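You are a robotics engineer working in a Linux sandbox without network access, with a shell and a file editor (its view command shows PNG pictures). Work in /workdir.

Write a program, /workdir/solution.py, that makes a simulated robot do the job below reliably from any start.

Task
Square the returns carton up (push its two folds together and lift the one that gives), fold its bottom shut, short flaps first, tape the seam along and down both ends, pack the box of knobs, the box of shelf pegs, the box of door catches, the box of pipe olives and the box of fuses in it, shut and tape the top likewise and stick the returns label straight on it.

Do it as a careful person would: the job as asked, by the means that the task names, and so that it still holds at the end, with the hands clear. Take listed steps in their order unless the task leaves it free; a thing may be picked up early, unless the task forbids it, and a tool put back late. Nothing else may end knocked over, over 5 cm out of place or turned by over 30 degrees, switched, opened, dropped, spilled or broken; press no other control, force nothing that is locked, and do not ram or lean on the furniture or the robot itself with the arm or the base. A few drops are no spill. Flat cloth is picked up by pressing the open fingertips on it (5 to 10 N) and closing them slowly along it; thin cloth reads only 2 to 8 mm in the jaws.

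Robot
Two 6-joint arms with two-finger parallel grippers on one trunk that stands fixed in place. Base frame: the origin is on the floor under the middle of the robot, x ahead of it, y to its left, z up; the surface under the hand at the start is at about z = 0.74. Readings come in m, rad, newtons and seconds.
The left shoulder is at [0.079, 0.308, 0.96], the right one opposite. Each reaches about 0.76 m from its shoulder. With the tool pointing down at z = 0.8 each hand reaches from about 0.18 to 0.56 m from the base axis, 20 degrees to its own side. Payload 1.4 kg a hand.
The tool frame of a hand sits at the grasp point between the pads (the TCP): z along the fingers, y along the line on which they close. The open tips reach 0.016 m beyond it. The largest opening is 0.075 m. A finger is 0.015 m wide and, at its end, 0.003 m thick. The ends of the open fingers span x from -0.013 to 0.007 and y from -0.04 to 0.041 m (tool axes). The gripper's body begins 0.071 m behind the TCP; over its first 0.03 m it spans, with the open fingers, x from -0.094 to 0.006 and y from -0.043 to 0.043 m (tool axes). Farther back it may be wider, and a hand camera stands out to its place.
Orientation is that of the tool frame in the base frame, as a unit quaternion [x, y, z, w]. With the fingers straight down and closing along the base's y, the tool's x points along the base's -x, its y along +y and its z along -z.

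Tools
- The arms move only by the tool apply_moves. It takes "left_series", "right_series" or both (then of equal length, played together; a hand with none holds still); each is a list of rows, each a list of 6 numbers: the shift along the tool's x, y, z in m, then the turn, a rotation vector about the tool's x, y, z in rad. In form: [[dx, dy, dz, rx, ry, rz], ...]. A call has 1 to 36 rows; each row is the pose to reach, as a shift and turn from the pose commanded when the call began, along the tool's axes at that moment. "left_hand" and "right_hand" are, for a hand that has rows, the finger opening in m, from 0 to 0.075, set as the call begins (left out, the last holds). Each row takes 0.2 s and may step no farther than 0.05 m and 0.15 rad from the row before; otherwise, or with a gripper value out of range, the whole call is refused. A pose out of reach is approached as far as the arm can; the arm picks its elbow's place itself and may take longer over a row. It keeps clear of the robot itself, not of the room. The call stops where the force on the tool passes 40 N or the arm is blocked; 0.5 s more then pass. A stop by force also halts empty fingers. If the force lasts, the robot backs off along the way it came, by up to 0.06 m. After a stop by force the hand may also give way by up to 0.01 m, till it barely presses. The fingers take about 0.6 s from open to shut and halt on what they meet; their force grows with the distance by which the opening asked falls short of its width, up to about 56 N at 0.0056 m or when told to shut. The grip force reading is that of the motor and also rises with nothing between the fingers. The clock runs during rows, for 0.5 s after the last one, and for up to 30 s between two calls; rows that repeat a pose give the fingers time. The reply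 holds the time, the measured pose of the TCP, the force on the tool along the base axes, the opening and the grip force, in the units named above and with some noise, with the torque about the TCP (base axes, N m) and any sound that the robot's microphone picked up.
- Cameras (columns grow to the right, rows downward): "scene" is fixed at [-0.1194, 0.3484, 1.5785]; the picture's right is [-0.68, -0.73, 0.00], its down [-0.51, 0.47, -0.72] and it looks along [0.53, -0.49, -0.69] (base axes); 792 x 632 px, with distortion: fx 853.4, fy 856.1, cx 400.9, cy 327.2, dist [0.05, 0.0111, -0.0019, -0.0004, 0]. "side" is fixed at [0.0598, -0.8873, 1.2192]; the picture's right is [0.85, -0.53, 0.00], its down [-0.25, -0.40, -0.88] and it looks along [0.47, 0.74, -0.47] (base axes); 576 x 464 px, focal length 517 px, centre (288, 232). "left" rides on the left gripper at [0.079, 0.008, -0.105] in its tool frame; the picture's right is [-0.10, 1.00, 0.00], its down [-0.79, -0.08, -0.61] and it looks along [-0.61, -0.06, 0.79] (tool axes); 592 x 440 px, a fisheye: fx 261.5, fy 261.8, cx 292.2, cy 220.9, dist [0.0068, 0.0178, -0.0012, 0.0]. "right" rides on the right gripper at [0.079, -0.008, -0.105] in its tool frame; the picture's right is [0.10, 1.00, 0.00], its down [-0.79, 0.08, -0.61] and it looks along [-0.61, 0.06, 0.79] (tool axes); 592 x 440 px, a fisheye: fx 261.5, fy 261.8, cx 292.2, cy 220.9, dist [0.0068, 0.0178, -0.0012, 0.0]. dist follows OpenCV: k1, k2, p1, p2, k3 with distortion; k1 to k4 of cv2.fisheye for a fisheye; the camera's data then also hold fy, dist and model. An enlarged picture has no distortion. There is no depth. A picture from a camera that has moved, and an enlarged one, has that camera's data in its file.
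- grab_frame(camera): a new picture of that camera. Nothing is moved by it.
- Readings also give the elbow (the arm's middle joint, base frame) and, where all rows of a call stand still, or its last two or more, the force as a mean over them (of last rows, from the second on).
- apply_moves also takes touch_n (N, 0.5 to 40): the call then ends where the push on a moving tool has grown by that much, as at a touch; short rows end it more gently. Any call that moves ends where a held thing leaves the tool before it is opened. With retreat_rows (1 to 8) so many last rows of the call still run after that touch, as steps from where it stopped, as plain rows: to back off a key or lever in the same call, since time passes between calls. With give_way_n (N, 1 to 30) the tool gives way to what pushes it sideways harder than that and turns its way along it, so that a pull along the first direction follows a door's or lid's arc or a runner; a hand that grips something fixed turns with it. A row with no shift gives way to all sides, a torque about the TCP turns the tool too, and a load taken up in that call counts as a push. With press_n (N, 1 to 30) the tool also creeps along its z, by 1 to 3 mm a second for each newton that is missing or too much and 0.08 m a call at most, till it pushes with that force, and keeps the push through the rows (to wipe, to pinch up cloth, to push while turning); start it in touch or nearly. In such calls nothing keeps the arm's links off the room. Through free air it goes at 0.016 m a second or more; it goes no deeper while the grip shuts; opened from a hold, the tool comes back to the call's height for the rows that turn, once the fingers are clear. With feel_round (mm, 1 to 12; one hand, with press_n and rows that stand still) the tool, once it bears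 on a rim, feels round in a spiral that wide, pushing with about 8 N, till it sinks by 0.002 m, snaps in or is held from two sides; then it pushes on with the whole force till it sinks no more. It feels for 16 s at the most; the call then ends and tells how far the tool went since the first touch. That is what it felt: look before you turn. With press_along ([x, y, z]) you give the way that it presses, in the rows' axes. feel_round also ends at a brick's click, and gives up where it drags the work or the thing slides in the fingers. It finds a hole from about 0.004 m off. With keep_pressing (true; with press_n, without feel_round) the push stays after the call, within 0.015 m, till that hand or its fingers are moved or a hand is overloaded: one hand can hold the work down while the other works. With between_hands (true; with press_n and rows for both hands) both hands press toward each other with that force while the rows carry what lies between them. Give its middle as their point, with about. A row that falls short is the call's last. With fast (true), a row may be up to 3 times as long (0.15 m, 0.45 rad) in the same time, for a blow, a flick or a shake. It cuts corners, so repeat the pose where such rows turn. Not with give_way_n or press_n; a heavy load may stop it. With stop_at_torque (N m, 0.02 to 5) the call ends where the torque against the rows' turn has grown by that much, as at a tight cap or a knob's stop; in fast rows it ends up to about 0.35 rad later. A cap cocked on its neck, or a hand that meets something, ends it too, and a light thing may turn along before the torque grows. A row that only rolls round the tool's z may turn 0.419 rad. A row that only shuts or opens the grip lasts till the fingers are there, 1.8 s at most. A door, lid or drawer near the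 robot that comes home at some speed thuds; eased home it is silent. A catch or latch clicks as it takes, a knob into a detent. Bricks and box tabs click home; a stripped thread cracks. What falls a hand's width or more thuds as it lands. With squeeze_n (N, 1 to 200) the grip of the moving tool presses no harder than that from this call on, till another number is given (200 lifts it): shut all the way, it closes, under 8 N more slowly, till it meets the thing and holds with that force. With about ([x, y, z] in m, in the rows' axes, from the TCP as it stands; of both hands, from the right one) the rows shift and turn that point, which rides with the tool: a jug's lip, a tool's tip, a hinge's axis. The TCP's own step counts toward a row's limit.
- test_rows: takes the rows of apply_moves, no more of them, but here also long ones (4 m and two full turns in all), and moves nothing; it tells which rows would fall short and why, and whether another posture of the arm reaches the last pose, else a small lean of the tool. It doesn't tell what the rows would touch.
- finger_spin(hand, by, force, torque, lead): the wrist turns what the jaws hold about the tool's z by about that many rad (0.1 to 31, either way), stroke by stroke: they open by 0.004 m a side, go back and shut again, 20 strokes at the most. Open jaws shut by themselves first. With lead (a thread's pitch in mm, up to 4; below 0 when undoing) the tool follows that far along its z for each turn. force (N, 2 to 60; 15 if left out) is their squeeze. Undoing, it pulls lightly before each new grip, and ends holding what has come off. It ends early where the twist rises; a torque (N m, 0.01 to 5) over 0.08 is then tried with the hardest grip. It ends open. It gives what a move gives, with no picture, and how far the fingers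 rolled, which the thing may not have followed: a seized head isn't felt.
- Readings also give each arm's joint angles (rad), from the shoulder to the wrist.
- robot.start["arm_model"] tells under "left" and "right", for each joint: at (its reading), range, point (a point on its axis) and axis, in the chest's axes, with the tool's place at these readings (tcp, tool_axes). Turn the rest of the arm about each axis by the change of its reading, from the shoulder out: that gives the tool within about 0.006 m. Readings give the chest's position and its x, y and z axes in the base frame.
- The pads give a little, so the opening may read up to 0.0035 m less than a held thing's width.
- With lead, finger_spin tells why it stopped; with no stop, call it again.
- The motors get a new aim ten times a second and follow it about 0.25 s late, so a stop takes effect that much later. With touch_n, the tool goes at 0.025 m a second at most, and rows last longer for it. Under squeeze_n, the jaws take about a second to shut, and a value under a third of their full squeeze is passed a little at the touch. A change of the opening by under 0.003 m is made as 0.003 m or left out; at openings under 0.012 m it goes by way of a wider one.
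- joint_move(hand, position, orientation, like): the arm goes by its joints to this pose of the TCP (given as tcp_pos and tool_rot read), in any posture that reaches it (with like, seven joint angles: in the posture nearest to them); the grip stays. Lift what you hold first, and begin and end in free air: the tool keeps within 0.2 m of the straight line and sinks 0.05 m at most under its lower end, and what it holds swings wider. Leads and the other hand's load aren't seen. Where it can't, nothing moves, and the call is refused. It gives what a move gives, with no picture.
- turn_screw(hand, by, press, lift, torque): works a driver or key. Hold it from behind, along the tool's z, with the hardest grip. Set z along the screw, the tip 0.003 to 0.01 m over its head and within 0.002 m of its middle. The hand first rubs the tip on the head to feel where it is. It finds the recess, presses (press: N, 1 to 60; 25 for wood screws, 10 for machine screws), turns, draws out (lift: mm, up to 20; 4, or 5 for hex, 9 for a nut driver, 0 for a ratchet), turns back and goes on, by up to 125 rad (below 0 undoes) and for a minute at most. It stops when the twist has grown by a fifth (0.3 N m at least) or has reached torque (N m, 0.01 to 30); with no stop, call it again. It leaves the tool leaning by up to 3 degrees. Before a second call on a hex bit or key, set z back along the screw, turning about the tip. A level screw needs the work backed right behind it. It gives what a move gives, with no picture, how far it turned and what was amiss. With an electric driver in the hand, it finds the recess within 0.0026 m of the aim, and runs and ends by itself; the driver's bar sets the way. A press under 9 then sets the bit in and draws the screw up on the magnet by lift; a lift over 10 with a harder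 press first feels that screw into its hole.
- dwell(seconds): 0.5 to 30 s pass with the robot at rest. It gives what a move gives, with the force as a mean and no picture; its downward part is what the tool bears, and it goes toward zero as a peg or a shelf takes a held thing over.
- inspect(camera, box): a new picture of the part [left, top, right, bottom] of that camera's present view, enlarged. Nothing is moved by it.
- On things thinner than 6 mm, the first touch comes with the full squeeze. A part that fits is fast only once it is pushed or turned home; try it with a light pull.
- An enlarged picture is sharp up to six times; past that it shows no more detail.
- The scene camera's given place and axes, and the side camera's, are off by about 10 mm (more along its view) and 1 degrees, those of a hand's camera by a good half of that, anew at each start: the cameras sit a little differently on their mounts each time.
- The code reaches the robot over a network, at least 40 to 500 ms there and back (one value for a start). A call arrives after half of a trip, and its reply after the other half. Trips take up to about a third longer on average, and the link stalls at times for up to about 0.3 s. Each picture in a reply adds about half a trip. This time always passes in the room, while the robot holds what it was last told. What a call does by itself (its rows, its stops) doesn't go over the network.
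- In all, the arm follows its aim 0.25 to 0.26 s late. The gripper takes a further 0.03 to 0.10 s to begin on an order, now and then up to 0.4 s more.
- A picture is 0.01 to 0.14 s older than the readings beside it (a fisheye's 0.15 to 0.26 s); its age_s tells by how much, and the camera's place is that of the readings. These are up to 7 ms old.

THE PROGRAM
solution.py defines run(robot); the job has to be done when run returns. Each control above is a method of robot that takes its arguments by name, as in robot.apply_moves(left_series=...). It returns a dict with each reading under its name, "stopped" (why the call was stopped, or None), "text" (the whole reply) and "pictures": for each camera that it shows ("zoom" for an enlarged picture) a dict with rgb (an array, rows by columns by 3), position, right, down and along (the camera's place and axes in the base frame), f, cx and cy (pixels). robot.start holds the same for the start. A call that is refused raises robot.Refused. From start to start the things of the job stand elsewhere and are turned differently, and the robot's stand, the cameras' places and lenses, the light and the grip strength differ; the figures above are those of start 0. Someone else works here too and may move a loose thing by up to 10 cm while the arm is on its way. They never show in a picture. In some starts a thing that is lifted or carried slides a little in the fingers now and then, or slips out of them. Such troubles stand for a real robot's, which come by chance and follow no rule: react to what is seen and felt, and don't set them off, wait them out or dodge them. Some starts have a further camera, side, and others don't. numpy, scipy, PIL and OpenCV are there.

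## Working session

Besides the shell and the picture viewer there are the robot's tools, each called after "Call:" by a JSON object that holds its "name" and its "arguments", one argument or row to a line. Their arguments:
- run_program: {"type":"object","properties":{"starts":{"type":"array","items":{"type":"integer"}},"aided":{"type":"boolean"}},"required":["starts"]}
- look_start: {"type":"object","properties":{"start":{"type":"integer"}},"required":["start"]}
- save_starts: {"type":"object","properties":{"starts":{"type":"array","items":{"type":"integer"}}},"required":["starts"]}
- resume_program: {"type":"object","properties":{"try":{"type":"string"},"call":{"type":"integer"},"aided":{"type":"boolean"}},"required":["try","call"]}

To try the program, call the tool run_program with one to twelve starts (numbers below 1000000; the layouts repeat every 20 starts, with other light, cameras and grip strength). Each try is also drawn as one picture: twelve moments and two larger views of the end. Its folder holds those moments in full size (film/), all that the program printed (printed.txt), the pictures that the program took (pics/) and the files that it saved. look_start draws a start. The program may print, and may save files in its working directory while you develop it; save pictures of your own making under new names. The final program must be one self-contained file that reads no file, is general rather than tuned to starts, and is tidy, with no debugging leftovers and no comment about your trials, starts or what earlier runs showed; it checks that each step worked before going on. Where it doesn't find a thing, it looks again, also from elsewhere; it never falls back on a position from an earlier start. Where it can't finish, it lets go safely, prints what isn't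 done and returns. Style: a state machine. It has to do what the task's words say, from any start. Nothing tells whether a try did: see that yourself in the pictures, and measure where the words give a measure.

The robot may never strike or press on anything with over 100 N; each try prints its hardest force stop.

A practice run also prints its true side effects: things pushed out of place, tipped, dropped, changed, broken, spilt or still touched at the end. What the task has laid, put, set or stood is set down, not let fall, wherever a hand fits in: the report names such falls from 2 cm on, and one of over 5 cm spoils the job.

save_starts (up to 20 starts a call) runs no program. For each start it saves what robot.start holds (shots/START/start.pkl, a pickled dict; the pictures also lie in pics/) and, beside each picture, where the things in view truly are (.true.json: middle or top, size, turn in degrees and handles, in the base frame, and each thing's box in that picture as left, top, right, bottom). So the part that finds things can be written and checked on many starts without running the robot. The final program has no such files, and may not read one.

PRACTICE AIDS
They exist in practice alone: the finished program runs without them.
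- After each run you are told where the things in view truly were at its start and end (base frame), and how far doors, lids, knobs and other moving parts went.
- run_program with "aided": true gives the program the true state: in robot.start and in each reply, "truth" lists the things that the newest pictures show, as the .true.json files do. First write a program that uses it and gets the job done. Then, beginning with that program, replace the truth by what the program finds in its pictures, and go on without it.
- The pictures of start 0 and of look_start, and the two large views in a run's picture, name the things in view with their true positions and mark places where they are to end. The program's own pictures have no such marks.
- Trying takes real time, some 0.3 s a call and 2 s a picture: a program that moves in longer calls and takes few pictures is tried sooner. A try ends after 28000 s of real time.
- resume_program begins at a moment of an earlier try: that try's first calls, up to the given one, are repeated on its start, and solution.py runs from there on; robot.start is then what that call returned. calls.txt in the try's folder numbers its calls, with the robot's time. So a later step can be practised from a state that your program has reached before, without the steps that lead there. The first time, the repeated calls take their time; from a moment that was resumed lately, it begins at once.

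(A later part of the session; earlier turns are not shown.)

```bash
cd /workdir; cat tv.sh; wc -l runs/095_start6*/trace.txt; cut -c1-200 runs/095_start605/trace.txt | head -230
```

```text
#!/bin/bash
# tv.sh RUN START PATTERN [before] [after] [nth] : trace lines round a pattern
f=$(ls -d /workdir/runs/${1}*_start$2)/trace.txt
n=$(grep -n -- "$3" $f | sed -n "${6:-1}p" | cut -d: -f1); sed -n "$((n-${4:-10}>0?n-${4:-10}:1)),$((n+${5:-5}))p" $f | grep -v "plan get" | sed 's/^ *//' | cut -c1-${W:-190}
   195 runs/095_start600/trace.txt
   159 runs/095_start603/trace.txt
   305 runs/095_start605/trace.txt
   177 runs/095_start608/trace.txt
   220 runs/095_start610/trace.txt
   324 runs/095_start632/trace.txt
   197 runs/095_start636/trace.txt
  1577 total
  see flat [1] sc share 0.99 m 0.99 n 177 0.99 p [ 0.437 -0.286  0.747] wall [ 0.44  -0.202  0.742] yaw -91.6 up 0.00 corner 2 flaps [0, 0, 0, 0]
    [3] t=4.7 l p=[364,-31,971] e=[-3,1,1] a=1 F=[0,0,0] w=75 r p=[368,-391,961] e=[-2,2,-1] a=0 F=[1,0,1] w=75
  see learn [5] le share 0.96 m 0.96 n 138 0.96 p [ 0.422 -0.285  0.747] wall [ 0.424 -0.2    0.742] yaw -90.8 up 0.00 corner 2 flaps [0, 0, 0, 0]
  see learn [6] ri share 0.98 m 0.98 n 121 0.98 p [ 0.427 -0.283  0.747] wall [ 0.428 -0.198  0.742] yaw -90.9 up 0.00 corner 2 flaps [0, 0, 0, 0]
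    [8] t=11.6 l p=[323,-81,967] e=[0,0,0] a=0 F=[1,1,-1] w=75 r p=[329,-419,920] e=[0,0,0] a=0 F=[1,-1,1] w=75
    [10] t=13.9 l p=[297,-108,999] e=[-2,0,-2] a=1 F=[0,1,-1] w=75 r p=[326,-458,910] e=[0,3,-2] a=0 F=[0,1,0] w=75
  see learn [12] le share 0.87 m 0.87 n 132 0.87 p [ 0.425 -0.282  0.747] wall [ 0.426 -0.197  0.742] yaw -90.9 up 0.00 corner 2 flaps [0, 0, 0, 0]
  see learn [13] ri share 0.94 m 0.94 n 150 0.94 p [ 0.423 -0.282  0.747] wall [ 0.424 -0.197  0.742] yaw -90.9 up 0.00 corner 2 flaps [0, 0, 0, 0]
    [15] t=20.9 l p=[247,-111,972] e=[0,0,0] a=0 F=[0,2,-2] w=75 r p=[275,-440,916] e=[0,0,0] a=0 F=[0,-1,0] w=75
    [17] t=23.9 l p=[241,-142,983] e=[-1,0,0] a=0 F=[-1,0,0] w=75 r p=[288,-447,896] e=[2,0,1] a=0 F=[1,0,1] w=75
  see learn [19] le share 0.99 m 0.99 n 133 0.99 p [ 0.422 -0.281  0.747] wall [ 0.423 -0.196  0.742] yaw -90.6 up 0.00 corner 2 flaps [0, 0, 0, 0]
  see learn [20] ri share 0.99 m 0.99 n 162 0.99 p [ 0.422 -0.281  0.747] wall [ 0.423 -0.196  0.742] yaw -90.6 up 0.00 corner 2 flaps [0, 0, 0, 0]
    [22] t=30.5 l p=[431,-28,984] e=[-2,2,1] a=0 F=[0,0,0] w=75 r p=[286,-445,892] e=[1,2,-3] a=0 F=[0,-1,0] w=75
  see learn [24] le share 0.95 m 0.95 n 126 0.95 p [ 0.422 -0.281  0.747] wall [ 0.422 -0.196  0.742] yaw -90.5 up 0.00 corner 2 flaps [0, 0, 0, 0]
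  see learn [25] ri share 1.00 m 1.00 n 166 1.00 p [ 0.422 -0.281  0.747] wall [ 0.422 -0.196  0.742] yaw -90.5 up 0.00 corner 2 flaps [0, 0, 0, -1]
    [27] t=33.8 l p=[432,-27,984] e=[-1,2,1] a=0 F=[0,-1,1] w=75 r p=[285,-445,893] e=[0,1,-3] a=1 F=[1,-2,0] w=75
  see learn [29] le share 0.98 m 0.98 n 126 0.98 p [ 0.422 -0.281  0.747] wall [ 0.422 -0.196  0.742] yaw -90.5 up 0.00 corner 2 flaps [0, 0, 0, 0]
  see learn [30] ri share 0.99 m 0.99 n 166 0.99 p [ 0.422 -0.281  0.746] wall [ 0.422 -0.196  0.742] yaw -90.5 up 0.00 corner 2 flaps [0, 0, 0, -1]
    [32] t=40.4 l p=[465,59,1004] e=[0,0,0] a=0 F=[2,-1,0] w=75 r p=[383,-524,931] e=[0,0,0] a=0 F=[-2,3,-1] w=75
    [34] t=42.4 l p=[470,78,1015] e=[-2,-1,-4] a=1 F=[2,-2,1] w=75 r p=[416,-567,936] e=[1,-1,-1] a=1 F=[-1,2,0] w=75
  see learn [36] le share 0.79 m 0.79 n 66 0.79 p [ 0.422 -0.282  0.746] wall [ 0.423 -0.197  0.742] yaw -90.6 up 0.00 corner 2 flaps [0, 0, 0, -1]
  see learn [36] ri share 1.00 m 1.00 n 67 1.00 p [ 0.422 -0.281  0.746] wall [ 0.423 -0.196  0.742] yaw -90.5 up 0.00 corner 2 flaps [0, 0, 0, -1]
    [38] t=45.1 l p=[352,147,960] e=[-2,1,0] a=0 F=[2,-1,0] w=75 r p=[365,-644,956] e=[-2,0,0] a=0 F=[-1,2,-1] w=75
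  see learn [40] le share 0.79 m 0.79 n 75 0.79 p [ 0.423 -0.281  0.746] wall [ 0.424 -0.196  0.742] yaw -90.6 up 0.00 corner 2 flaps [0, 0, 0, -1]
  see learn [40] ri share 1.00 m 1.00 n 44 1.00 p [ 0.423 -0.281  0.746] wall [ 0.424 -0.196  0.742] yaw -90.6 up 0.00 corner 2 flaps [0, 0, 0, -1]
  see learn [42] sc share 0.97 m 0.97 n 156 0.97 p [ 0.423 -0.281  0.746] wall [ 0.424 -0.196  0.742] yaw -90.6 up 0.00 corner 2 flaps [0, 0, 0, -1]
  see learn [42] si share 0.94 m 0.94 n 124 0.94 p [ 0.424 -0.281  0.746] wall [ 0.424 -0.196  0.742] yaw -90.6 up 0.00 corner 2 flaps [0, 0, 0, -1]
card [ 0.714 -0.278  0.74 ] -2.0
table [[0.23, 0.9], [-0.865, 0.315]]
  see locate tape gun [42] sc+le+ri+le+ri+le+ri+le+ri+le+ri+le+ri+le+ri+sc+si share 0.88 m 0.88 n 239 0.88/0.82/0.95 p [ 0.449 -0.622  0.767] yaw 9.9 TRUE [0.449, -0.616, 0.769] 10.0 0
  see locate label [42] sc+le+ri+le+ri+le+ri+le+ri+le+ri+le+ri+le+ri+sc+si share 0.99 m 0.99 n 104 0.97/1.00/1.00 p [0.53  0.101 0.816] yaw -0.7 TRUE [0.53, 0.105, 0.815] -90.0 0
  see locate knobs [42] sc+le+ri+le+ri+le+ri+le+ri+le+ri+le+ri+le+ri+sc+si share 0.89 m 0.97 n 70 0.69/1.00/1.00 p [0.268 0.076 0.758] yaw 84.8 TRUE [0.269, 0.078, 0.758] -95.0 0
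  see locate shelf pegs [42] sc+le+ri+le+ri+le+ri+le+ri+le+ri+le+ri+le+ri+sc+si share 0.91 m 0.99 n 69 1.00/0.83/0.90 p [0.382 0.072 0.756] yaw 17.5 TRUE [0.381, 0.075, 0.755] -163.0 0
  see locate door catches [42] sc+le+ri+le+ri+le+ri+le+ri+le+ri+le+ri+le+ri+sc+si share 0.66 m 0.81 n 64 0.86/0.59/0.50 p [0.39  0.177 0.758] yaw 9.7 TRUE [0.388, 0.18, 0.757] 10.0 0
  see locate pipe olives [42] sc+le+ri+le+ri+le+ri+le+ri+le+ri+le+ri+le+ri+sc+si share 0.83 m 0.93 n 78 0.62/0.92/0.96 p [ 0.634 -0.019  0.756] yaw 131.0 TRUE [0.635, -0.014, 0.756] 130.0 0
  see locate fuses [42] sc+le+ri+le+ri+le+ri+le+ri+le+ri+le+ri+le+ri+sc+si share 0.62 m 0.78 n 60 0.45/0.86/0.50 p [ 0.55  -0.011  0.754] yaw 0.6 TRUE [0.55, -0.007, 0.754] 2.0 0
site [ 0.425 -0.15   0.74 ] -50.0 0.0
site [ 0.46  -0.155  0.74 ] -52.0 0.0
#### to upturned
  turn gun to [ 0.313 -0.565  0.769] 175.0 [0.] [-70.] 0.032
    [44] t=57.1 r p=[380,-577,795] e=[0,1,1] a=0 F=[0,0,1] w=46
  see confirm tape gun [47] sc+si+ri share 0.58 m 0.58 n 230 0.74/0.42 p [ 0.444 -0.625  0.767] yaw 10.1 TRUE [0.449, -0.616, 0.769] 10.0 0
    [48] t=59.3 r p=[382,-609,785] e=[3,0,1] a=0 F=[0,0,1] w=46
    [49] t=60.5 r p=[379,-608,782] e=[-1,1,-2] a=0 F=[1,0,2] w=46
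    [50] t=62.2 r p=[384,-644,770] e=[-2,2,0] a=1 F=[-5,8,9] w=46
    [51] t=63.3 r p=[386,-646,770] e=[-1,0,0] a=0 F=[-2,4,4] w=46
    [52] t=64.8 r p=[388,-650,774] e=[1,-4,4] a=1 F=[-1,3,3] w=37/51
    [53] t=66.6 r p=[391,-657,862] e=[5,-11,-108] a=9 F=[1,-1,-2] w=0 | stopped: stopped in row 6 (right hand): the held thing left the tool; the commanded pose is now the measured one
!!! TROUBLE stopped in row 6 (right hand): the held thing left the tool 
    [56] t=69.6 l p=[351,148,960] e=[0,0,0] a=0 F=[-1,1,0] w=75 r p=[405,-668,940] e=[6,-6,43] a=10 F=[-1,1,-2] w=0
    [57] t=70.9 l p=[351,148,960] e=[0,0,0] a=0 F=[0,0,0] w=75
    [58] t=72.9 r p=[405,-668,941] e=[7,-6,43] a=10 F=[-1,1,-1] w=0
    [60] t=77.0 r p=[423,-650,883] e=[0,0,1] a=0 F=[0,2,-1] w=0
  see find tape gun [63] sc+si+ri share 0.85 m 0.85 n 151 0.96/0.75 p [ 0.453 -0.655  0.767] yaw 25.0 TRUE [0.452, -0.649, 0.769] 25.0 0
  turn gun to [ 0.39  -0.77   0.769] -110.0 [0.] [-65.] 0.035
    [65] t=83.1 r p=[377,-635,800] e=[1,0,1] a=0 F=[1,-1,1] w=46
  see confirm tape gun [68] sc+si+ri share 0.58 m 0.58 n 235 0.76/0.38 p [ 0.451 -0.657  0.766] yaw 24.6 TRUE [0.452, -0.649, 0.769] 25.0 0
    [70] t=87.5 r p=[421,-653,882] e=[-3,-1,1] a=0 F=[-2,5,-1] w=46
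  see find tape gun [73] sc+si+ri share 0.93 m 0.88 n 89 0.93 p [ 0.462 -0.669  0.767] yaw 33.9 TRUE [0.462, -0.664, 0.769] 34.0 0
    [75] t=92.2 r p=[384,-664,802] e=[0,-3,2] a=0 F=[0,0,2] w=46
    [76] t=93.4 r p=[400,-685,790] e=[1,-1,2] a=0 F=[-1,1,2] w=46
    [77] t=94.5 r p=[398,-682,784] e=[-1,1,-3] a=1 F=[-1,0,1] w=46
    [78] t=95.7 r p=[398,-684,787] e=[-1,0,-1] a=0 F=[0,0,0] w=46
    [79] t=97.2 r p=[419,-716,771] e=[0,-3,0] a=1 F=[-2,3,3] w=46
    [80] t=98.3 r p=[419,-716,771] e=[0,-3,0] a=0 F=[1,0,1] w=46
    [81] t=99.4 r p=[420,-715,770] e=[1,-2,0] a=0 F=[1,-2,1] w=46
    [82] t=100.9 r p=[421,-716,774] e=[2,-2,4] a=1 F=[1,-2,0] w=37/51
    [83] t=104.8 r p=[406,-695,918] e=[-14,19,-52] a=11 F=[0,0,-4] w=34/51 | stopped: stopped in row 13 (right hand): the arm was blocked; the commanded pose is now the measured one
!!! TROUBLE stopped in row 13 (right hand): the arm was blocked 
    [86] t=107.6 l p=[351,148,960] e=[0,0,0] a=0 F=[0,1,0] w=75 r p=[404,-694,918] e=[-2,2,-3] a=1 F=[0,0,-4] w=34/51
    [87] t=108.9 l p=[351,148,960] e=[0,0,0] a=0 F=[0,0,0] w=75
    [88] t=110.8 r p=[404,-694,917] e=[-2,1,-4] a=1 F=[0,-1,-3] w=34/51
    [90] t=112.8 r p=[399,-686,816] e=[5,-10,25] a=5 F=[0,0,0] w=34/51
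    [91] t=114.3 r p=[430,-722,810] e=[10,-8,32] a=6 F=[-1,2,0] w=34/51
    [92] t=115.5 r p=[432,-725,806] e=[12,-11,39] a=7 F=[-2,2,0] w=34/51
    [93] t=116.8 r p=[423,-720,777] e=[3,-6,10] a=2 F=[1,0,0] w=65
    [94] t=118.5 r p=[382,-659,796] e=[-3,2,-3] a=1 F=[0,0,-2] w=65
  see confirm tape gun [97] sc+si+ri share 0.17 m 0.17 n 231 0.13/0.21 p [ 0.462 -0.668  0.767] yaw 34.1 TRUE [0.493, -0.72, 0.769] 6.0 0
    [99] t=122.9 r p=[427,-661,881] e=[-1,2,-1] a=0 F=[-1,4,0] w=65
  see find tape gun [102] sc+si+ri share 0.74 m 0.74 n 92 0.74 p [ 0.491 -0.727  0.767] yaw 5.5 TRUE [0.493, -0.72, 0.769] 6.0 0
  turn gun to [ 0.454 -0.82   0.769] -95.0 [0.] [-70.] 0.042
    [104] t=129.1 r p=[426,-679,795] e=[0,-2,1] a=1 F=[0,0,1] w=46
  see confirm tape gun [107] sc+si+ri share 0.61 m 0.61 n 241 0.80/0.38 p [ 0.487 -0.728  0.766] yaw 6.1 TRUE [0.493, -0.72, 0.769] 6.0 0
    [108] t=131.3 r p=[425,-707,785] e=[1,0,2] a=0 F=[0,1,0] w=46
    [109] t=132.5 r p=[425,-707,783] e=[0,1,-1] a=0 F=[-1,0,1] w=46
    [110] t=134.0 r p=[428,-746,768] e=[0,-1,-2] a=0 F=[-1,2,2] w=46
    [111] t=135.1 r p=[428,-746,768] e=[0,-1,-2] a=0 F=[2,-1,1] w=46
    [112] t=136.6 r p=[425,-745,766] e=[-3,0,-4] a=1 F=[1,0,0] w=0
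    [113] t=138.3 r p=[424,-746,768] e=[-4,-1,-2] a=1 F=[0,1,1] w=46
!!! TROUBLE the right hand has missed the tape gun 
    [114] t=139.2 l p=[351,148,960] e=[0,0,0] a=0 F=[0,0,0] w=75 r p=[425,-745,768] e=[1,1,0] a=0 F=[2,0,-1] w=46
    [115] t=140.8 l p=[351,148,960] e=[0,0,0] a=0 F=[1,1,0] w=75 r p=[424,-747,771] e=[0,-1,3] a=1 F=[0,0,0] w=54
    [116] t=142.1 r p=[398,-717,804] e=[-1,-2,-4] a=1 F=[0,-1,-2] w=54
  turn gun to [ 0.454 -0.82   0.769] -95.0 [0.] [-70.] 0.026
    [118] t=143.9 r p=[420,-681,792] e=[-2,-2,-2] a=0 F=[0,-1,1] w=46
  see confirm tape gun [121] sc+si+ri share 0.53 m 0.53 n 213 0.69/0.35 p [ 0.49  -0.755  0.764] yaw 18.8 TRUE [0.497, -0.743, 0.769] 18.0 0
    [123] t=148.1 r p=[458,-698,877] e=[0,1,-3] a=0 F=[0,1,-1] w=46
  see find tape gun [126] sc+si+ri share 0.81 m 0.81 n 98 0.81 p [ 0.5   -0.747  0.766] yaw 17.5 TRUE [0.5, -0.742, 0.769] 18.0 0
    [128] t=152.9 r p=[426,-713,797] e=[1,-1,3] a=0 F=[1,0,1] w=46
    [129] t=154.0 r p=[436,-740,788] e=[1,-1,4] a=0 F=[-1,1,2] w=46
    [130] t=155.1 r p=[434,-740,782] e=[0,0,-1] a=0 F=[0,1,1] w=46
    [131] t=156.7 r p=[444,-773,768] e=[-1,2,-2] a=0 F=[-3,4,5] w=46
    [132] t=157.8 r p=[444,-776,768] e=[-1,-1,-2] a=1 F=[-1,4,4] w=46
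    [133] t=158.9 r p=[444,-776,768] e=[-1,-1,-2] a=1 F=[0,1,0] w=46
    [134] t=160.4 r p=[446,-779,771] e=[0,-4,1] a=1 F=[0,0,0] w=0
    [135] t=162.1 r p=[445,-778,768] e=[0,-3,-2] a=1 F=[0,1,1] w=46
!!! TROUBLE the right hand has missed the tape gun 
    [136] t=163.3 l p=[351,149,960] e=[0,0,0] a=0 F=[0,1,0] w=75 r p=[445,-778,768] e=[0,1,0] a=0 F=[1,-1,-1] w=46
    [137] t=164.6 l p=[351,149,960] e=[0,0,0] a=0 F=[0,0,-1] w=75 r p=[446,-778,772] e=[1,0,3] a=0 F=[0,0,-1] w=53
    [138] t=165.9 r p=[419,-746,806] e=[-1,2,-3] a=0 F=[0,-1,-2] w=53
  turn gun to [ 0.313 -0.565  0.769] 175.0 [0.] [-70.] 0.009
    [140] t=167.6 r p=[424,-711,801] e=[-2,1,7] a=0 F=[0,0,1] w=46
  see confirm tape gun [143] sc+si+ri share 0.47 m 0.47 n 204 0.60/0.33 p [ 0.506 -0.776  0.765] yaw 30.3 TRUE [0.511, -0.766, 0.769] 30.0 0
    [145] t=171.6 r p=[469,-711,880] e=[2,2,1] a=0 F=[-1,3,-1] w=46
  see find tape gun [148] sc+si+ri share 0.80 m 0.80 n 91 0.80 p [ 0.51  -0.77   0.766] yaw 29.5 TRUE [0.511, -0.766, 0.769] 30.0 0
    [150] t=176.4 r p=[431,-752,793] e=[0,0,-1] a=0 F=[0,0,0] w=46
    [151] t=177.5 r p=[445,-776,788] e=[0,1,4] a=0 F=[-1,2,1] w=46
    [152] t=178.6 r p=[443,-778,782] e=[-1,-2,-1] a=0 F=[-1,1,1] w=46
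    [153] t=180.1 r p=[459,-810,767] e=[-4,-1,-3] a=1 F=[-1,3,3] w=46
    [154] t=181.3 r p=[460,-811,767] e=[-3,-2,-3] a=0 F=[-2,2,2] w=46
    [155] t=182.4 r p=[462,-809,767] e=[-1,0,-3] a=0 F=[1,-2,1] w=46
    [156] t=184.1 r p=[463,-811,773] e=[0,-2,3] a=1 F=[0,-1,1] w=0
    [157] t=185.8 r p=[460,-809,767] e=[-3,0,-3] a=1 F=[-1,0,1] w=46
!!! TROUBLE the right hand has missed the tape gun 
    [158] t=186.7 l p=[351,149,960] e=[0,0,0] a=0 F=[0,-2,1] w=75 r p=[460,-808,767] e=[0,1,0] a=0 F=[1,-2,0] w=46
    [159] t=188.3 l p=[351,149,960] e=[0,0,0] a=0 F=[2,0,0] w=75 r p=[461,-809,770] e=[1,0,3] a=1 F=[1,-2,0] w=54
    [160] t=189.6 r p=[441,-781,812] e=[-2,-2,-4] a=1 F=[1,-2,-2] w=54
=== STOW call 160 t=189.6 real 295
#### find
    [162] t=192.1 r p=[480,-687,862] e=[-2,-1,-4] a=0 F=[-1,0,0] w=54
  see find tape gun [165] sc+si+ri share 0.76 m 0.76 n 84 0.76 p [ 0.524 -0.789  0.768] yaw 37.3 TRUE [0.525, -0.79, 0.769] 38.0 0
#### back False
=== STOW call 165 t=192.1 real 303
#### to upturned
  turn gun to [ 0.313 -0.565  0.769] 175.0 [0.] [-70.] -0.022
    [167] t=197.0 r p=[442,-780,790] e=[-1,1,-4] a=1 F=[0,0,0] w=46
  see confirm tape gun [170] sc+si+ri share 0.39 m 0.39 n 194 0.40/0.39 p [ 0.523 -0.796  0.763] yaw 38.5 TRUE [0.525, -0.79, 0.769] 38.0 0
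    [172] t=200.2 r p=[467,-724,862] e=[-2,1,-5] a=1 F=[0,0,-1] w=46
  see find tape gun [175] sc+si+ri share 0.94 m 0.94 n 90 0.94 p [ 0.526 -0.791  0.766] yaw 38.1 TRUE [0.525, -0.79, 0.769] 38.0 0
    [177] t=203.8 r p=[441,-786,794] e=[-3,-2,0] a=1 F=[-1,-1,1] w=46
    [178] t=205.2 r p=[461,-806,786] e=[-1,0,2] a=0 F=[-1,1,2] w=46
    [179] t=206.3 r p=[463,-805,782] e=[1,1,-1] a=0 F=[-2,1,2] w=46
    [180] t=207.9 r p=[484,-837,766] e=[-2,-2,-4] a=1 F=[-4,5,4] w=46
    [181] t=209.0 r p=[484,-837,766] e=[-1,-2,-4] a=1 F=[0,-3,0] w=46
    [182] t=210.1 r p=[483,-836,766] e=[-2,0,-4] a=1 F=[0,-2,0] w=46
    [183] t=211.2 r p=[484,-834,766] e=[-1,2,-4] a=0 F=[0,-2,0] w=46
    [184] t=212.8 r p=[485,-834,765] e=[-1,2,-4] a=0 F=[0,-4,0] w=39/51
    [185] t=214.7 r p=[485,-832,765] e=[-1,3,-7] a=0 F=[2,-3,-2] w=39/51
    [186] t=218.4 r p=[482,-827,936] e=[-3,9,-37] a=6 F=[0,0,-4] w=39/50 | stopped: stopped in row 12 (right hand): the arm was blocked; the commanded pose is now the measured one
!!! TROUBLE stopped in row 12 (right hand): the arm was blocked 
    [189] t=221.8 l p=[351,149,959] e=[0,0,0] a=0 F=[1,0,1] w=75 r p=[475,-821,911] e=[-9,7,-31] a=6 F=[0,-2,-3] w=39/50 | stopped: stopped in row 1 (right hand): the arm was blocked; the commanded po
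!!! in recovery ease_off stopped in row 1 (right hand): the arm was blocked
    [192] t=226.3 r p=[466,-815,888] e=[-11,8,-30] a=6 F=[0,-1,-4] w=39/50 | stopped: stopped in row 6 (right hand): the arm was blocked; the commanded pose is now the measured one
!!! in recovery set_down stopped in row 6 (right hand): the arm was blocked
  turn gun to [ 0.313 -0.565  0.769] 175.0 [0.] [-70.] -0.021
    [196] t=230.1 r p=[447,-793,817] e=[2,-9,23] a=4 F=[0,-2,0] w=46
  see confirm tape gun [199] sc+si+ri share 0.03 m 0.03 n 64 0.03 p [ 0.523 -0.781  0.77 ] yaw 34.7 TRUE [0.515, -0.771, 0.795] 13.0 23
    [201] t=233.5 r p=[484,-735,895] e=[14,-9,29] a=6 F=[0,-1,-1] w=46
  see find tape gun: nothing
    [206] t=236.7 r p=[464,-701,1002] e=[11,1,19] a=4 F=[0,0,-2] w=46
  see find tape gun: nothing
    [211] t=240.3 r p=[434,-733,966] e=[11,-3,30] a=5 F=[-2,4,-1] w=46
  see find tape gun: nothing
    [216] t=243.8 r p=[512,-612,906] e=[13,2,18] a=4 F=[0,1,0] w=46
  see find tape gun: nothing
    [221] t=248.5 r p=[427,-779,981] e=[6,-2,22] a=5 F=[2,-3,1] w=46
  see find tape gun: nothing
    [226] t=255.1 r p=[526,-726,962] e=[0,0,0] a=0 F=[-1,0,1] w=46
    [228] t=257.2 r p=[576,-691,956] e=[9,-12,40] a=7 F=[-3,0,-1] w=46
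  see find tape gun [231] sc+si+ri share 0.65 m 0.65 n 106 0.78/0.51 p [ 0.526 -0.785  0.767] yaw 9.0 TRUE [0.526, -0.781, 0.769] 9.0 0
!!! TROUBLE the tape gun can't be found 
    [232] t=260.7 l p=[351,149,959] e=[0,0,0] a=0 F=[1,-1,0] w=75 r p=[581,-702,992] e=[5,-10,36] a=6 F=[3,-1,0] w=46
    [233] t=262.1 l p=[351,149,959] e=[0,0,0] a=0 F=[0,1,0] w=75
    [234] t=264.2 r p=[583,-702,995] e=[6,-11,39] a=7 F=[0,0,0] w=0
    [236] t=269.1 r p=[493,-685,934] e=[0,0,0] a=0 F=[1,-2,0] w=0
    [238] t=272.1 r p=[480,-718,977] e=[-1,2,-6] a=1 F=[1,-1,1] w=0
  see find tape gun [241] sc+si+ri share 0.93 m 0.93 n 73 0.93 p [ 0.525 -0.786  0.767] yaw 8.9 TRUE [0.526, -0.781, 0.769] 9.0 0
  turn gun to [ 0.454 -0.82   0.769] -95.0 [0.] [-70.] -0.016
    [243] t=276.8 r p=[457,-742,797] e=[-1,-1,3] a=1 F=[0,0,0] w=46
  see confirm tape gun [246] sc+si+ri share 0.44 m 0.44 n 192 0.39/0.51 p [ 0.522 -0.788  0.765] yaw 9.5 TRUE [0.526, -0.781, 0.769] 9.0 0
    [248] t=280.4 r p=[482,-734,862] e=[0,0,-4] a=0 F=[0,1,-1] w=46
  see find tape gun [251] sc+si+ri share 0.86 m 0.86 n 94 0.86 p [ 0.524 -0.786  0.766] yaw 8.7 TRUE [0.526, -0.781, 0.769] 9.0 0
    [253] t=284.9 r p=[459,-740,798] e=[3,0,4] a=0 F=[0,0,1] w=46
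    [254] t=286.1 r p=[462,-767,788] e=[2,1,5] a=0 F=[-1,0,-1] w=46
    [255] t=287.3 r p=[460,-768,781] e=[0,0,-2] a=0 F=[-2,2,3] w=46
    [256] t=288.8 r p=[464,-803,767] e=[-2,2,-3] a=1 F=[-2,4,4] w=46
    [257] t=289.9 r p=[466,-808,766] e=[0,-2,-3] a=1 F=[0,2,2] w=46
    [258] t=291.1 r p=[466,-807,767] e=[0,-2,-3] a=1 F=[1,-1,1] w=46
    [259] t=292.6 r p=[466,-809,771] e=[0,-3,1] a=0 F=[2,-2,1] w=37/51
    [260] t=294.5 r p=[468,-807,770] e=[2,-1,-3] a=0 F=[2,-2,-2] w=37/51
    [261] t=298.1 r p=[459,-794,914] e=[-7,12,-59] a=12 F=[0,0,-4] w=34/51 | stopped: stopped in row 12 (right hand): the arm was blocked; the commanded pose is now the measured one
!!! TROUBLE stopped in row 12 (right hand): the arm was blocked 
    [264] t=301.4 l p=[350,150,958] e=[0,0,0] a=0 F=[0,0,0] w=75 r p=[444,-779,878] e=[-15,17,-40] a=10 F=[0,0,-3] w=34/51 | stopped: stopped in row 1 (right hand): the arm was blocked; the commanded 
!!! in recovery ease_off stopped in row 1 (right hand): the arm was blocked
    [267] t=305.7 r p=[439,-773,868] e=[-8,8,-16] a=4 F=[-1,1,-2] w=34/51 | stopped: stopped in row 6 (right hand): the arm was blocked; the commanded pose is now the measured one
!!! in recovery set_down stopped in row 6 (right hand): the arm was blocked
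  turn gun to [ 0.454 -0.82   0.769] -95.0 [0.] [-70.] -0.013
    [271] t=309.9 r p=[470,-754,853] e=[14,-13,59] a=11 F=[0,-1,0] w=46
  see confirm tape gun [274] sc+si+ri share 0.10 m 0.10 n 91 0.10 p [ 0.521 -0.79   0.769] yaw 10.3 TRUE [0.509, -0.807, 0.769] -4.0 0
    [276] t=313.6 r p=[497,-742,902] e=[16,-7,35] a=6 F=[-1,0,0] w=46
  see find tape gun: nothing
    [281] t=316.7 r p=[548,-742,911] e=[17,-7,44] a=7 F=[-1,1,0] w=46
  see find tape gun: nothing
    [286] t=320.3 r p=[472,-739,909] e=[16,-10,29] a=6 F=[2,-2,1] w=46
  see find tape gun: nothing
    [291] t=323.7 r p=[508,-629,907] e=[15,-1,28] a=5 F=[0,0,1] w=46
  see find tape gun: nothing
    [296] t=328.2 r p=[459,-835,933] e=[11,-8,45] a=6 F=[-2,3,0] w=46
  see find tape gun: nothing
    [301] t=331.8 r p=[534,-722,920] e=[11,-3,33] a=6 F=[2,-2,0] w=46
  see find tape gun [304] sc+si+ri share 0.53 m 0.53 n 87 0.64/0.44 p [ 0.51  -0.808  0.767] yaw -3.0 TRUE [0.509, -0.807, 0.769] -4.0 0
!!! TROUBLE the tape gun can't be found 
    [305] t=335.1 l p=[350,150,959] e=[0,0,0] a=0 F=[1,0,1] w=75 r p=[543,-722,950] e=[9,-1,29] a=5 F=[0,1,-2] w=46
    [306] t=336.4 l p=[350,150,958] e=[0,0,0] a=0 F=[1,0,1] w=75
    [307] t=338.8 r p=[543,-723,952] e=[9,-1,32] a=5 F=[0,0,-1] w=0
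    [309] t=341.1 r p=[482,-649,877] e=[0,-1,5] a=1 F=[-1,1,-1] w=0
  see find tape gun: nothing
    [314] t=344.4 r p=[512,-641,931] e=[-1,1,3] a=0 F=[-4,5,-1] w=0
  see find tape gun [317] sc+si+ri share 0.58 m 0.58 n 89 0.46/0.73 p [ 0.509 -0.811  0.767] yaw -2.6 TRUE [0.509, -0.807, 0.769] -4.0 0
    [319] t=348.4 r p=[471,-768,869] e=[1,-3,3] a=0 F=[0,0,0] w=0
  see find tape gun [322] sc+si+ri share 0.83 m 0.83 n 96 0.83 p [ 0.506 -0.813  0.766] yaw -3.6 TRUE [0.509, -0.807, 0.769] -4.0 0
  turn gun to [ 0.313 -0.565  0.769] 175.0 [0.] [-70.] -0.019
    [324] t=353.9 r p=[451,-752,796] e=[2,2,2] a=0 F=[-1,0,2] w=46
  see confirm tape gun [327] sc+si+ri share 0.42 m 0.42 n 184 0.41/0.44 p [ 0.504 -0.814  0.765] yaw -3.1 TRUE [0.509, -0.807, 0.769] -4.0 0
    [329] t=357.7 r p=[469,-770,873] e=[2,-2,7] a=1 F=[-1,3,0] w=46
  see find tape gun [332] sc+si+ri share 0.86 m 0.57 n 79 0.86 p [ 0.505 -0.812  0.767] yaw -3.9 TRUE [0.509, -0.807, 0.769] -4.0 0
    [334] t=361.0 r p=[468,-769,872] e=[2,-2,6] a=1 F=[0,-1,1] w=46
  see find tape gun [337] sc+si+ri share 0.85 m 0.57 n 79 0.85 p [ 0.505 -0.813  0.767] yaw -3.7 TRUE [0.509, -0.807, 0.769] -4.0 0
    [339] t=364.7 r p=[441,-763,873] e=[0,0,-7] a=1 F=[-1,2,-1] w=46
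  see find tape gun [342] sc+si+ri share 0.80 m 0.80 n 95 0.80 p [ 0.509 -0.811  0.766] yaw -3.2 TRUE [0.509, -0.807, 0.769] -4.0 0
```

```bash
cd /workdir; cat src/m_job.py; cat src/c_motion.py
```

```text
# ----------------------------------------------------------------------------
# The job.
# ----------------------------------------------------------------------------
class State(enum.IntEnum):
    (SURVEY, CLEAR, SQUARE, STAND, BOTTOM_SHORT, BOTTOM_LONG, BOTTOM_TAPE, TURN, PACK,
     TOP_SHORT, TOP_LONG, TOP_TAPE, STOW, PEEL, LAY, PRESS, DONE) = range(17)


AIMS = ("find the things", "make room for the carton", "square the carton up", "stand it on end",
        "fold the bottom's short flaps", "fold the bottom's long flaps", "tape the bottom", "turn the carton over",
        "pack the boxes", "fold the top's short flaps", "fold the top's long flaps", "tape the top",
        "put the tape gun back", "peel the label off", "lay it on the carton", "press it on")
TRIES = 8


class Job(Labelling):
    """Each state's step returns the state to go to, or None for the next one. A step that meets trouble is
    backed out of and tried again from what is seen then."""

    def __init__(self, robot):
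        super().__init__(robot)
        self.mishaps = Trouble, robot.Refused, ValueError, LookupError
        self.state = State.SURVEY
        self.tries = dict.fromkeys(State, 0)
        self.packed, self.taped, self.tows_left = {}, None, 3
        self.label_is, self.label_plan = "fed", None

    @property
    def site(self):
        return self.top_site if self.state >= State.TURN else self.bottom_site

    def steps(self):
        return {State.SURVEY: self.survey, State.CLEAR: self.clear, State.SQUARE: self.square, State.STAND: self.stand,
                State.BOTTOM_SHORT: self.fold_short, State.BOTTOM_LONG: self.fold_long, State.BOTTOM_TAPE: self.seal,
                State.TURN: self.turn, State.PACK: self.pack_next,
                State.TOP_SHORT: self.fold_short, State.TOP_LONG: self.fold_long, State.TOP_TAPE: self.seal,
                State.STOW: self.stow_gun, State.PEEL: self.peel_label, State.LAY: self.lay_label, State.PRESS: self.press_label}

    def run(self):
        troubled = False
        while self.state is not State.DONE:
            if self.checkpoint(): return  # DEV
            try:
                self.state = self.fall_back() if troubled else self.steps()[self.state]() or State(self.state + 1)
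                troubled = False
            except self.mishaps as trouble:
                print(f"While trying to {AIMS[self.state]}: {trouble}.")
                note("!!! TROUBLE", self.state.name, trouble, *([] if isinstance(trouble, Trouble) else [__import__("traceback").format_exc()]))  # DEV
                self.tries[self.state] += 1
                self.back_off()
                if self.tries[self.state] >= TRIES:
                    return self.give_up()
                troubled = True
        self.checkpoint()  # DEV
        print("The carton is packed, taped and labelled.")

    def fall_back(self):
        """Looks at the carton after some trouble, and gives the state that suits it."""
        self.set_down()
        if self.state is not State.SURVEY:
            self.eyes.loosen(carton_doubt(0.008, 0.06, 0.04, dict.fromkeys(range(4), 0.1)))
            self.stand_back()
            self.watch(sure=0.8)
        if self.state in (State.SQUARE, State.STAND) and not self.on_end() and self.carton.corner < rad(78):
            return State.CLEAR if self.carton.corner < rad(45) else State.SQUARE
        if self.state in (State.STAND, State.BOTTOM_SHORT, State.BOTTOM_LONG):
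            return max(self.state, State.BOTTOM_SHORT) if self.on_end() else State.STAND
        if self.state in (State.BOTTOM_TAPE, State.TOP_TAPE) and self.least(LONG) < 38:
            return State(self.state - 1)
        if self.state >= State.PEEL:
            return {"fed": State.PEEL, "held": State.LAY, "laid": State.PRESS}[self.label_is]
        return self.state

    def clear(self):
        self.bottom_site, self.top_site = self.choose_site(BOTTOM_SITES, 0.16), self.choose_site(TOP_SITES, 0.1)
        self.make_room(self.keep_out() + self.berth(), open_carton(self.top_site))

    def seal(self):
        if self.taped is not self.state:
            self.tape()
        if not self.check_tape():
            self.taped = None
            if self.tries[self.state] < 2:
                raise Trouble("the tape has gaps")
            print("The tape may still have gaps.")

    def turn(self):
        if self.least(LONG) > 70:
            self.eyes.expect(self.carton.folded(range(4), SHUT).upended(), carton_doubt(0.003, 0.015))
        if not self.on_end():
            self.turn_over()
        if not self.on_end():
            raise Trouble("the carton isn't upright")

    def pack_next(self):
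        waiting = [name for name in BOXES if name not in self.packed]
        if waiting:
            self.straighten()
            self.centre()
            name = waiting[0]
            if not self.over_carton(name) and self.out_of_reach(name):
                self.draw_off(lambda carton: max(self.reach_of(hand, name, self.things[name].T[None], ANY_LEAN, but=["carton"],
                                                               solid=carton.blocks())[0] for hand in HANDS))
            self.pack(name)
            if name not in self.packed:
                raise Trouble(f"the {name} isn't in the carton")
            self.tries[self.state] = 0
            return State.PACK

    def back_off(self):
        """Takes the load off both hands and sets down what they hold."""
        for step in (self.ease_off, self.set_down):
            try:
                step()
            except self.mishaps as trouble:
                note("!!! in recovery", step.__name__, trouble)  # DEV
                print(f"While backing off: {trouble}.")

    def give_up(self):
        with contextlib.suppress(*self.mishaps):
            self.travel(PARKED)
        print("Not done:", "; ".join(AIMS[self.state:]) + ".")

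    def ease_off(self):
        for arm in self.arms.values():
            arm.relax()
        self.move({hand: arm.now for hand, arm in self.arms.items()})
        empty = [hand for hand in HANDS if hand not in self.holding and not (hand == "left" and self.label_is == "held")]
        self.grip({hand: max(self.arms[hand].width + 0.008, 0.03) for hand in empty if self.arms[hand].width > 0.0009} or {"left": self.arms["left"].width})
        self.retreat([hand for hand, arm in self.arms.items() if gaps_of(arm.balls(), self.blocks()) < 0.02])

    def set_down(self):
        """Puts back what is still between the fingers, and looks for what isn't."""
        for hand, (name, grip, width) in list(self.holding.items()):
            arm = self.arms[hand]
            self.grip({hand: 0}, hold=5)
            if arm.width > 0.012:
                self.holding[hand] = name, grip, arm.width
                self.put(hand, self.things[name].T, min(OPEN, width + 0.028))
            else:
                del self.holding[hand]
                arm.let_go()
                self.things[name] = self.things[name].placed(level(arm.now @ inv(grip), origin(self.things[name].T)[2]))
                self.find(name)


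def run(robot):
    Job(robot).run()


# ----------------------------------------------------------------------------
# Moving the arms.
# ----------------------------------------------------------------------------
ROW_TIME, ROW_SHIFT, ROW_TURN, ROWS = 0.2, 0.049, 0.148, 36
SIDE = {"left": 1, "right": -1}
PARKED = {hand: pose((0.27, 0.5 * side, 1.0), aimed(0.75 * side, 0.35)) for hand, side in SIDE.items()}


class Slipped(Trouble):
    """A held thing has left the fingers."""


class Blocked(Trouble):
    """An arm can't follow its command."""


class Crowded(Trouble):
    """The robot would stop a move, since it takes an arm too near itself or the other one."""


class Path:
    """Poses for a tool, and how it is to push in each: with a force at a point of the tool, and a twist."""

    def __init__(self, poses, force=NOWHERE, point=TIP, twist=NOWHERE):
        self.poses = np.reshape(poses, (-1, 4, 4))
        force = np.broadcast_to(force, (len(self.poses), 3))
        self.wrench = np.hstack([force, twist + np.cross(along(self.poses, point), force)])


class Arm:
    """One arm: where it is, where it is meant to be, and what it holds."""

    def __init__(self, hand, reply):
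        self.hand = hand
        self.linkage = AS_READ[hand]
        self.read(reply)
        self.rest()
        self.let_go()

    def read(self, reply):
        R = Rotation.from_quat(reply[self.hand + "_tool_rot"]).as_matrix()
        self.reported = pose(reply[self.hand + "_tcp_pos"], R)
        self.readings = AS_READ[self.hand].inverse(self.reported)[0]
        self.angles = reply[self.hand + "_joint angles"]
        self.width = reply[self.hand + "_gripper_width"]

    def rest(self):
        """Takes the present posture for the one that is commanded."""
        self.meant = self.sent = self.readings
        self.wrench, self.trend, self.trim = np.zeros((3, 6))

    def relax(self):
        """Drops what was added to the commands to make up for friction."""
        self.trim = np.zeros(6)

    def take(self, weight, middle, balls=NO_BALLS):
        self.weight, self.middle, self.held = weight, middle, balls

    def let_go(self):
        self.take(0.0, NOWHERE)

    @property
    def joints(self):
        """The readings, less what the joints give under the present load."""
        return self.readings - self.linkage.give * (self.sent - self.readings)

    @property
    def now(self):
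        return self.linkage.forward(self.joints)

    @property
    def goal(self):
        return self.linkage.forward(self.meant)

    def balls(self, Q=None, width=None):
        return self.linkage.balls(self.joints if Q is None else Q, self.width if width is None else width, self.held)

    def bearing(self, poses, wrench):
        """The postures for some poses, and those to command so that the soft joints hold them under load."""
        Q = self.linkage.inverse(poses)[0]
        load = np.concatenate(np.broadcast_arrays(Z, np.cross(along(poses, self.middle), Z)), -1) * self.weight
        return Q, Q + self.linkage.torques(Q, wrench + load) * (1 + self.linkage.give) / STIFFNESS

    def strain(self, poses, loaded):
        """How far commanded postures lie ahead of their poses, as a share of what an arm bears for long."""
        distance, angle = gap(self.linkage.forward(loaded), poses)
        return np.maximum(distance / 0.12, angle / 0.42)

    def commands(self, poses, wrench, brief=False):
        """The postures to command for a row of poses, each joint led by as much as friction holds it back."""
        (Q, loaded), trends = self.bearing(poses, wrench), []
        if not brief:
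            loaded = Q + times(1 / np.maximum(self.strain(poses, loaded), 1), loaded - Q)
        for step in np.diff(np.vstack([self.meant, Q]), axis=0):
            self.trend = np.clip(self.trend + step / 0.006, -1, 1)
            trends.append(self.trend)
        self.meant, self.wrench = Q[-1], wrench[-1]
        return np.clip(loaded + FRICTION_LAG * trends + self.trim, JOINT_LOW, JOINT_HIGH)


class Motion:
    """Plans free ways for the two arms, and turns poses in the base frame into rows."""

    def __init__(self, robot):
        self.robot = robot
        self.arms = {hand: Arm(hand, robot.start) for hand in HANDS}
        self.room = dict(FIXTURES)
        self.heard = []

    def read(self, reply):
        for arm in self.arms.values():
            arm.read(reply)
        self.heard += [sound.strip() for sound in str(reply.get("heard") or "").split(",") if sound]
        self.reply = reply  # DEV
        return reply

    def blocks(self, but=()):
        return [b for name, blocks in self.room.items() if name not in but for b in blocks]

    def rate(self, hand, poses, width=0.0, but=(), solid=(), held=NO_BALLS, wrench=None, **exempt):
        """How well an arm can take each row of poses: about its least gap, in m, or below zero.
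        A stretched elbow rates low, since the force readings run wild there."""
        arm = self.arms[hand]
        Q, spare = arm.linkage.inverse(poses)
        if wrench is not None:
            loaded = arm.bearing(poses, wrench)[1]
            spare = np.minimum(spare, 0.05 + np.minimum(loaded - JOINT_LOW, JOINT_HIGH - loaded).min(-1))
        spare = np.atleast_1d(spare.min(-1))
        score, reached = spare - 1, spare > 0.04
        if reached.any():
            Q = Q.reshape(-1, *Q.shape[-2:])[reached]
            gaps = gaps_of(arm.linkage.balls(Q, width, held), [*self.blocks(but), *solid], **exempt)
            gaps = np.minimum(gaps, 0.0025 + 0.07 * np.maximum(Q[..., 2] - STRETCHED, 0))
            score[reached] = np.minimum(gaps.min(-1), 0.08 * spare[reached])
        return score

    def move(self, paths, speed=0.1, turn=0.7, grip=None, hold=0, brief=False, **options):
        """Takes each hand of paths through its poses, all in step, and sets the grips that are named."""
        paths = {hand: path if isinstance(path, Path) else Path(path) for hand, path in paths.items()}
        count = max([len(path.poses) for path in paths.values()] + [1])
        ways, lengths = {}, np.zeros(count)
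        for hand in {*paths, *(grip or ())}:
            arm = self.arms[hand]
            poses, wrench = arm.goal[None], arm.wrench[None]
            if hand in paths:
                poses, wrench = np.concatenate([poses, paths[hand].poses]), np.vstack([wrench, paths[hand].wrench])
            index = np.minimum(np.arange(count + 1), len(poses) - 1)
            ways[hand] = poses[index], wrench[index]
            told = arm.linkage.forward(arm.bearing(*ways[hand])[1])
            distance, angle = gap(told[:-1], told[1:])
            lengths = np.max([lengths, distance / (speed * ROW_TIME), angle / (turn * ROW_TIME)], 0)
        marks = np.concatenate([[0], np.cumsum(lengths + 1e-6)])
        stops = [0] + [marks[i + 1] for i in range(count) if i == count - 1 or lengths[i:i + 2].max() > 1]
        rows = np.concatenate([np.linspace(a, b, math.ceil(b - a) + 1)[1:] for a, b in zip(stops, stops[1:])])
        place = np.interp(np.pad(rows, (0, hold), "edge"), marks, np.arange(count + 1))
        i = np.minimum(place.astype(int), count - 1)
        s = place - i
        self.send({hand: self.arms[hand].commands(between(poses[i], poses[i + 1], s),
                                                  wrench[i] + times(s, wrench[i + 1] - wrench[i]), brief)
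                   for hand, (poses, wrench) in ways.items()}, grip, **options)

    def send(self, postures, grip=None, tested=False, **options):
        """Plays rows of postures, with more of them between those that lie too far apart."""
        postures = {hand: np.vstack([self.arms[hand].sent, Q]) for hand, Q in postures.items()}
        while True:
            poses = {hand: AS_READ[hand].forward(Q) for hand, Q in postures.items()}
            steps = [np.maximum(*np.divide(gap(T[:-1], T[1:]), [[ROW_SHIFT], [ROW_TURN]])) for T in poses.values()]
            long = np.flatnonzero(np.max(steps, 0) > 1)
            if not len(long):
                break
            postures = {hand: np.insert(Q, long + 1, (Q[long] + Q[long + 1]) / 2, 0) for hand, Q in postures.items()}
        call = {hand + "_hand": float(np.clip(width, 0, OPEN)) for hand, width in (grip or {}).items()}
        first = 0
        while first < len(steps[0]):
            rows = {hand: inv(T[first]) @ T[first + 1:first + 1 + ROWS] for hand, T in poses.items()}
            wide = np.max([gap(S, pose())[1] for S in rows.values()], 0) > 2.6
            n = int(np.argmax(wide)) if wide.any() else len(wide)
            series = {hand + "_series": np.hstack([origin(S), rotvec(S[:, :3, :3])])[:n].round(6).tolist() for hand, S in rows.items()}
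            if tested and any("fall short" in key for key in self.robot.test_rows(**series)):
                note("!!! crowded", self.robot.test_rows(**series)["text"][:200])  # DEV
                for arm in map(self.arms.get, postures):
                    arm.meant, arm.wrench = arm.joints, np.zeros(6)
                raise Crowded("the arms are in each other's way")
            reply = self.read(self.robot.apply_moves(**series, **call, **options))
            first, call = first + n, {}
            for hand, Q in postures.items():
                self.arms[hand].sent = Q[first]
            self.trace(postures, first == len(steps[0]))  # DEV
            self.check(reply, postures)

    def check(self, reply, hands):
        """Raises Trouble if a call was cut short, with the commanded poses known again."""
        short = [key for key in reply if key.startswith(("left hand", "right hand"))]
        if not reply["stopped"] and not short:
            return
        for hand in sorted(HANDS, key=lambda hand: hand in hands):
            self.anchor(self.arms[hand])
        why = reply["stopped"] or short[0]
        if "robot's body" in reply["text"]:
            self.room["robot"] = [(T, half + 0.01) for T, half in self.room["robot"]]
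        raise (Slipped if "left the tool" in why else Blocked if "blocked" in why else Trouble)(why.split(";")[0])

    def anchor(self, arm):
        """Commands an arm to stay where it is, with what it holds."""
        arm.rest()
        Q, loaded = arm.bearing(arm.goal, arm.wrench)
        arm.sent = arm.readings + loaded - Q
        T = AS_READ[arm.hand].forward(arm.sent)
        try:
            self.read(self.robot.joint_move(hand=arm.hand, position=origin(T).tolist(), like=arm.angles,
                                            orientation=Rotation.from_matrix(T[:3, :3]).as_quat().tolist()))
        except self.robot.Refused:
            arm.rest()

    def grip(self, widths, hold=2, **options):
        self.move({}, grip=widths, hold=hold, **options)

    def off_course(self, hand):
        arm = self.arms[hand]
        return origin(arm.now) - origin(arm.goal)

    def settle(self, *hands, within=0.002):
        """Takes up what the joints' friction has left of the way to the poses that are meant.
        A hand that is farther off has met something, and is left as it is. An arm that reaches far out sways,
        and is given time to come to rest."""
        for most in (0.014, 0.022, 0.022):
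            swaying, postures = {hand: [self.arms[hand].sent] * 2 for hand in hands if self.arms[hand].meant[2] < SWAYING}, {}
            if swaying:
                self.send(swaying)
            for arm in map(self.arms.get, hands):
                distance, angle = gap(arm.now, arm.goal)
                if within < max(distance, 0.1 * angle) < most:
                    left = np.clip(arm.linkage.step(arm.meant, nudge_between(arm.now, arm.goal)), -0.06, 0.06)
                    trend = np.where(np.abs(left) > 0.002, np.sign(left), arm.trend)
                    arm.trim = arm.trim + np.where(trend * arm.trend > 0, left, 0)
                    arm.trend = trend
                    postures[arm.hand] = arm.commands(arm.goal[None], arm.wrench[None]).repeat(2, 0)
            if not postures:
                return
            self.send(postures)
            hands, within = list(postures), 1.4 * within

    def way(self, hand, T, width, other, margin, wary=0.0):
        """Postures along a free way to a pose, with the other arm in the posture given, if any; or None.
        A wary way keeps so much farther from that arm."""
        arm, solid = self.arms[hand], self.blocks()
        partner = (vec(0, 0, -9)[None], vec(0.0)) if other is None else self.arms[OTHER[hand]].balls(other)
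        goal = np.clip(arm.linkage.inverse(T)[0], JOINT_LOW, JOINT_HIGH)
        if gaps_of(arm.balls(goal, width), [], other=partner) < 0.002:
            return None

        def gaps(Q):
            """Besides the gaps: the wrist stays ahead of the shoulder, and the elbow bent."""
            out = dot(arm.linkage.chain(Q)[0][..., 4, :] - SHOULDER[hand], heading(Q[..., 0]))
            balls = arm.balls(Q, width)
            bent = np.minimum(out - 0.03, 0.1 * (Q[..., 2] - STRETCHED))
            return np.stack([np.minimum(gaps_of(balls, solid), bent), off_balls(*balls, *partner) - wary], -1)

        return route(arm.meant, goal, gaps, margin)

    def ways(self, goals, widths, margin, wary=0.0):
        """A free way for each hand, if they go one after the other; or None."""
        orders = [list(goals), list(goals)[::-1]][:len(goals)]
        for order, margin in [(order, m) for m in (margin, margin / 2, margin / 5) for order in orders]:
            ways, other = {}, self.arms[OTHER[order[0]]].joints
            for hand in order:
                ways[hand] = self.way(hand, goals[hand], widths[hand], other, margin, wary)
                if ways[hand] is None:
                    break
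                other = ways[hand][-1]
            else:
                return ways
        for hand in goals: note("  no way", hand, origin(self.arms[hand].now).round(2), origin(goals[hand]).round(2), "other", origin(self.arms[OTHER[hand]].now).round(2), [(n, round(float(gaps_of(self.arms[hand].balls(Q, widths[hand]), b)), 3)) for Q in (self.arms[hand].meant, self.arms[hand].linkage.inverse(goals[hand])[0]) for n, b in self.room.items() if gaps_of(self.arms[hand].balls(Q, widths[hand]), b) < 0.01], [round(float(gaps_of(self.arms[hand].balls(Q, widths[hand]), [], other=self.arms[OTHER[hand]].balls())), 3) for Q in (self.arms[hand].meant, self.arms[hand].linkage.inverse(goals[hand])[0])])  # DEV
        return None

    def travel(self, goals, grip=None, margin=0.025):
        """Goes to poses through free air, round whatever is in the way."""
        grip = grip or {}
        widths = {hand: max(self.arms[hand].width, grip.get(hand, 0)) for hand in goals}
        for wary in (0, 0.015, 0.03, 0.05):
            ways = self.ways(goals, widths, margin, wary)
            if ways is None and len(goals) == 2 and goals is not PARKED:
                self.travel(PARKED)
                ways = self.ways(goals, widths, margin, wary)
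            if ways is None:
                break
            with contextlib.suppress(Crowded):
                return self.follow(ways, widths, grip, margin + 2 * wary)
        raise Trouble("an arm finds no free way")

    def follow(self, ways, widths, grip, margin):
        """Takes the arms along free ways: both at once where they keep a margin between them, else in turn."""
        turns = [{hand: Q} for hand, Q in ways.items()]
        if len(ways) == 2:
            count = max(map(len, ways.values()))
            both = {hand: ndimage.zoom(Q, (count / len(Q), 1), order=1, mode="nearest") for hand, Q in ways.items()}
            left, right = (self.arms[hand].balls(both[hand], widths[hand]) for hand in HANDS)
            if off_balls(*left, *right).min() > margin:
                turns = [both]
        for postures in turns:
            for hand in postures:
                self.arms[hand].relax()
            self.move({hand: self.arms[hand].linkage.forward(Q) for hand, Q in postures.items()}, 0.23, 0.68,
                      {hand: grip[hand] for hand in postures if hand in grip}, hold=1, tested=True)

    def calls(self):  # DEV
        return getattr(self.robot, "_n", 1) - 1 + getattr(self, "base", 0)  # DEV

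    def trace(self, hands, last):  # DEV
        reply = self.reply  # DEV
        s = f"[{self.calls()}] t={reply['time_s']:.1f}"  # DEV
        for h in sorted(hands):  # DEV
            arm = self.arms[h]  # DEV
            e = (origin(arm.now) - origin(arm.goal)) * 1000 * last  # DEV
            a = deg(gap(arm.now, arm.goal)[1]) * last  # DEV
            s += f" {h[0]} p={(origin(arm.now) * 1000).round().astype(int).tolist()} e={e.round().astype(int).tolist()} a={a:.0f}{' q=%.2f/%.2f' % (arm.readings[2], arm.sent[2]) if arm.readings[2] < 0.85 else ''} F={np.round(reply[h + '_force']).astype(int).tolist()} w={arm.width * 1000:.0f}{'/%.0f' % reply[h + '_gripper_force'] if reply[h + '_gripper_force'] > 3 and arm.width > 0.0009 else ''}".replace(", ", ",")  # DEV
        s += "".join(f" | {k}: {v}" for k, v in reply.items() if v and not k.startswith(("left_", "right_", "chest", "text", "time_s", "pictures", "truth", "arm_model", "stops so", "stopped in")) and "joints allow" not in k)  # DEV
        note("   ", s[:300])  # DEV
```

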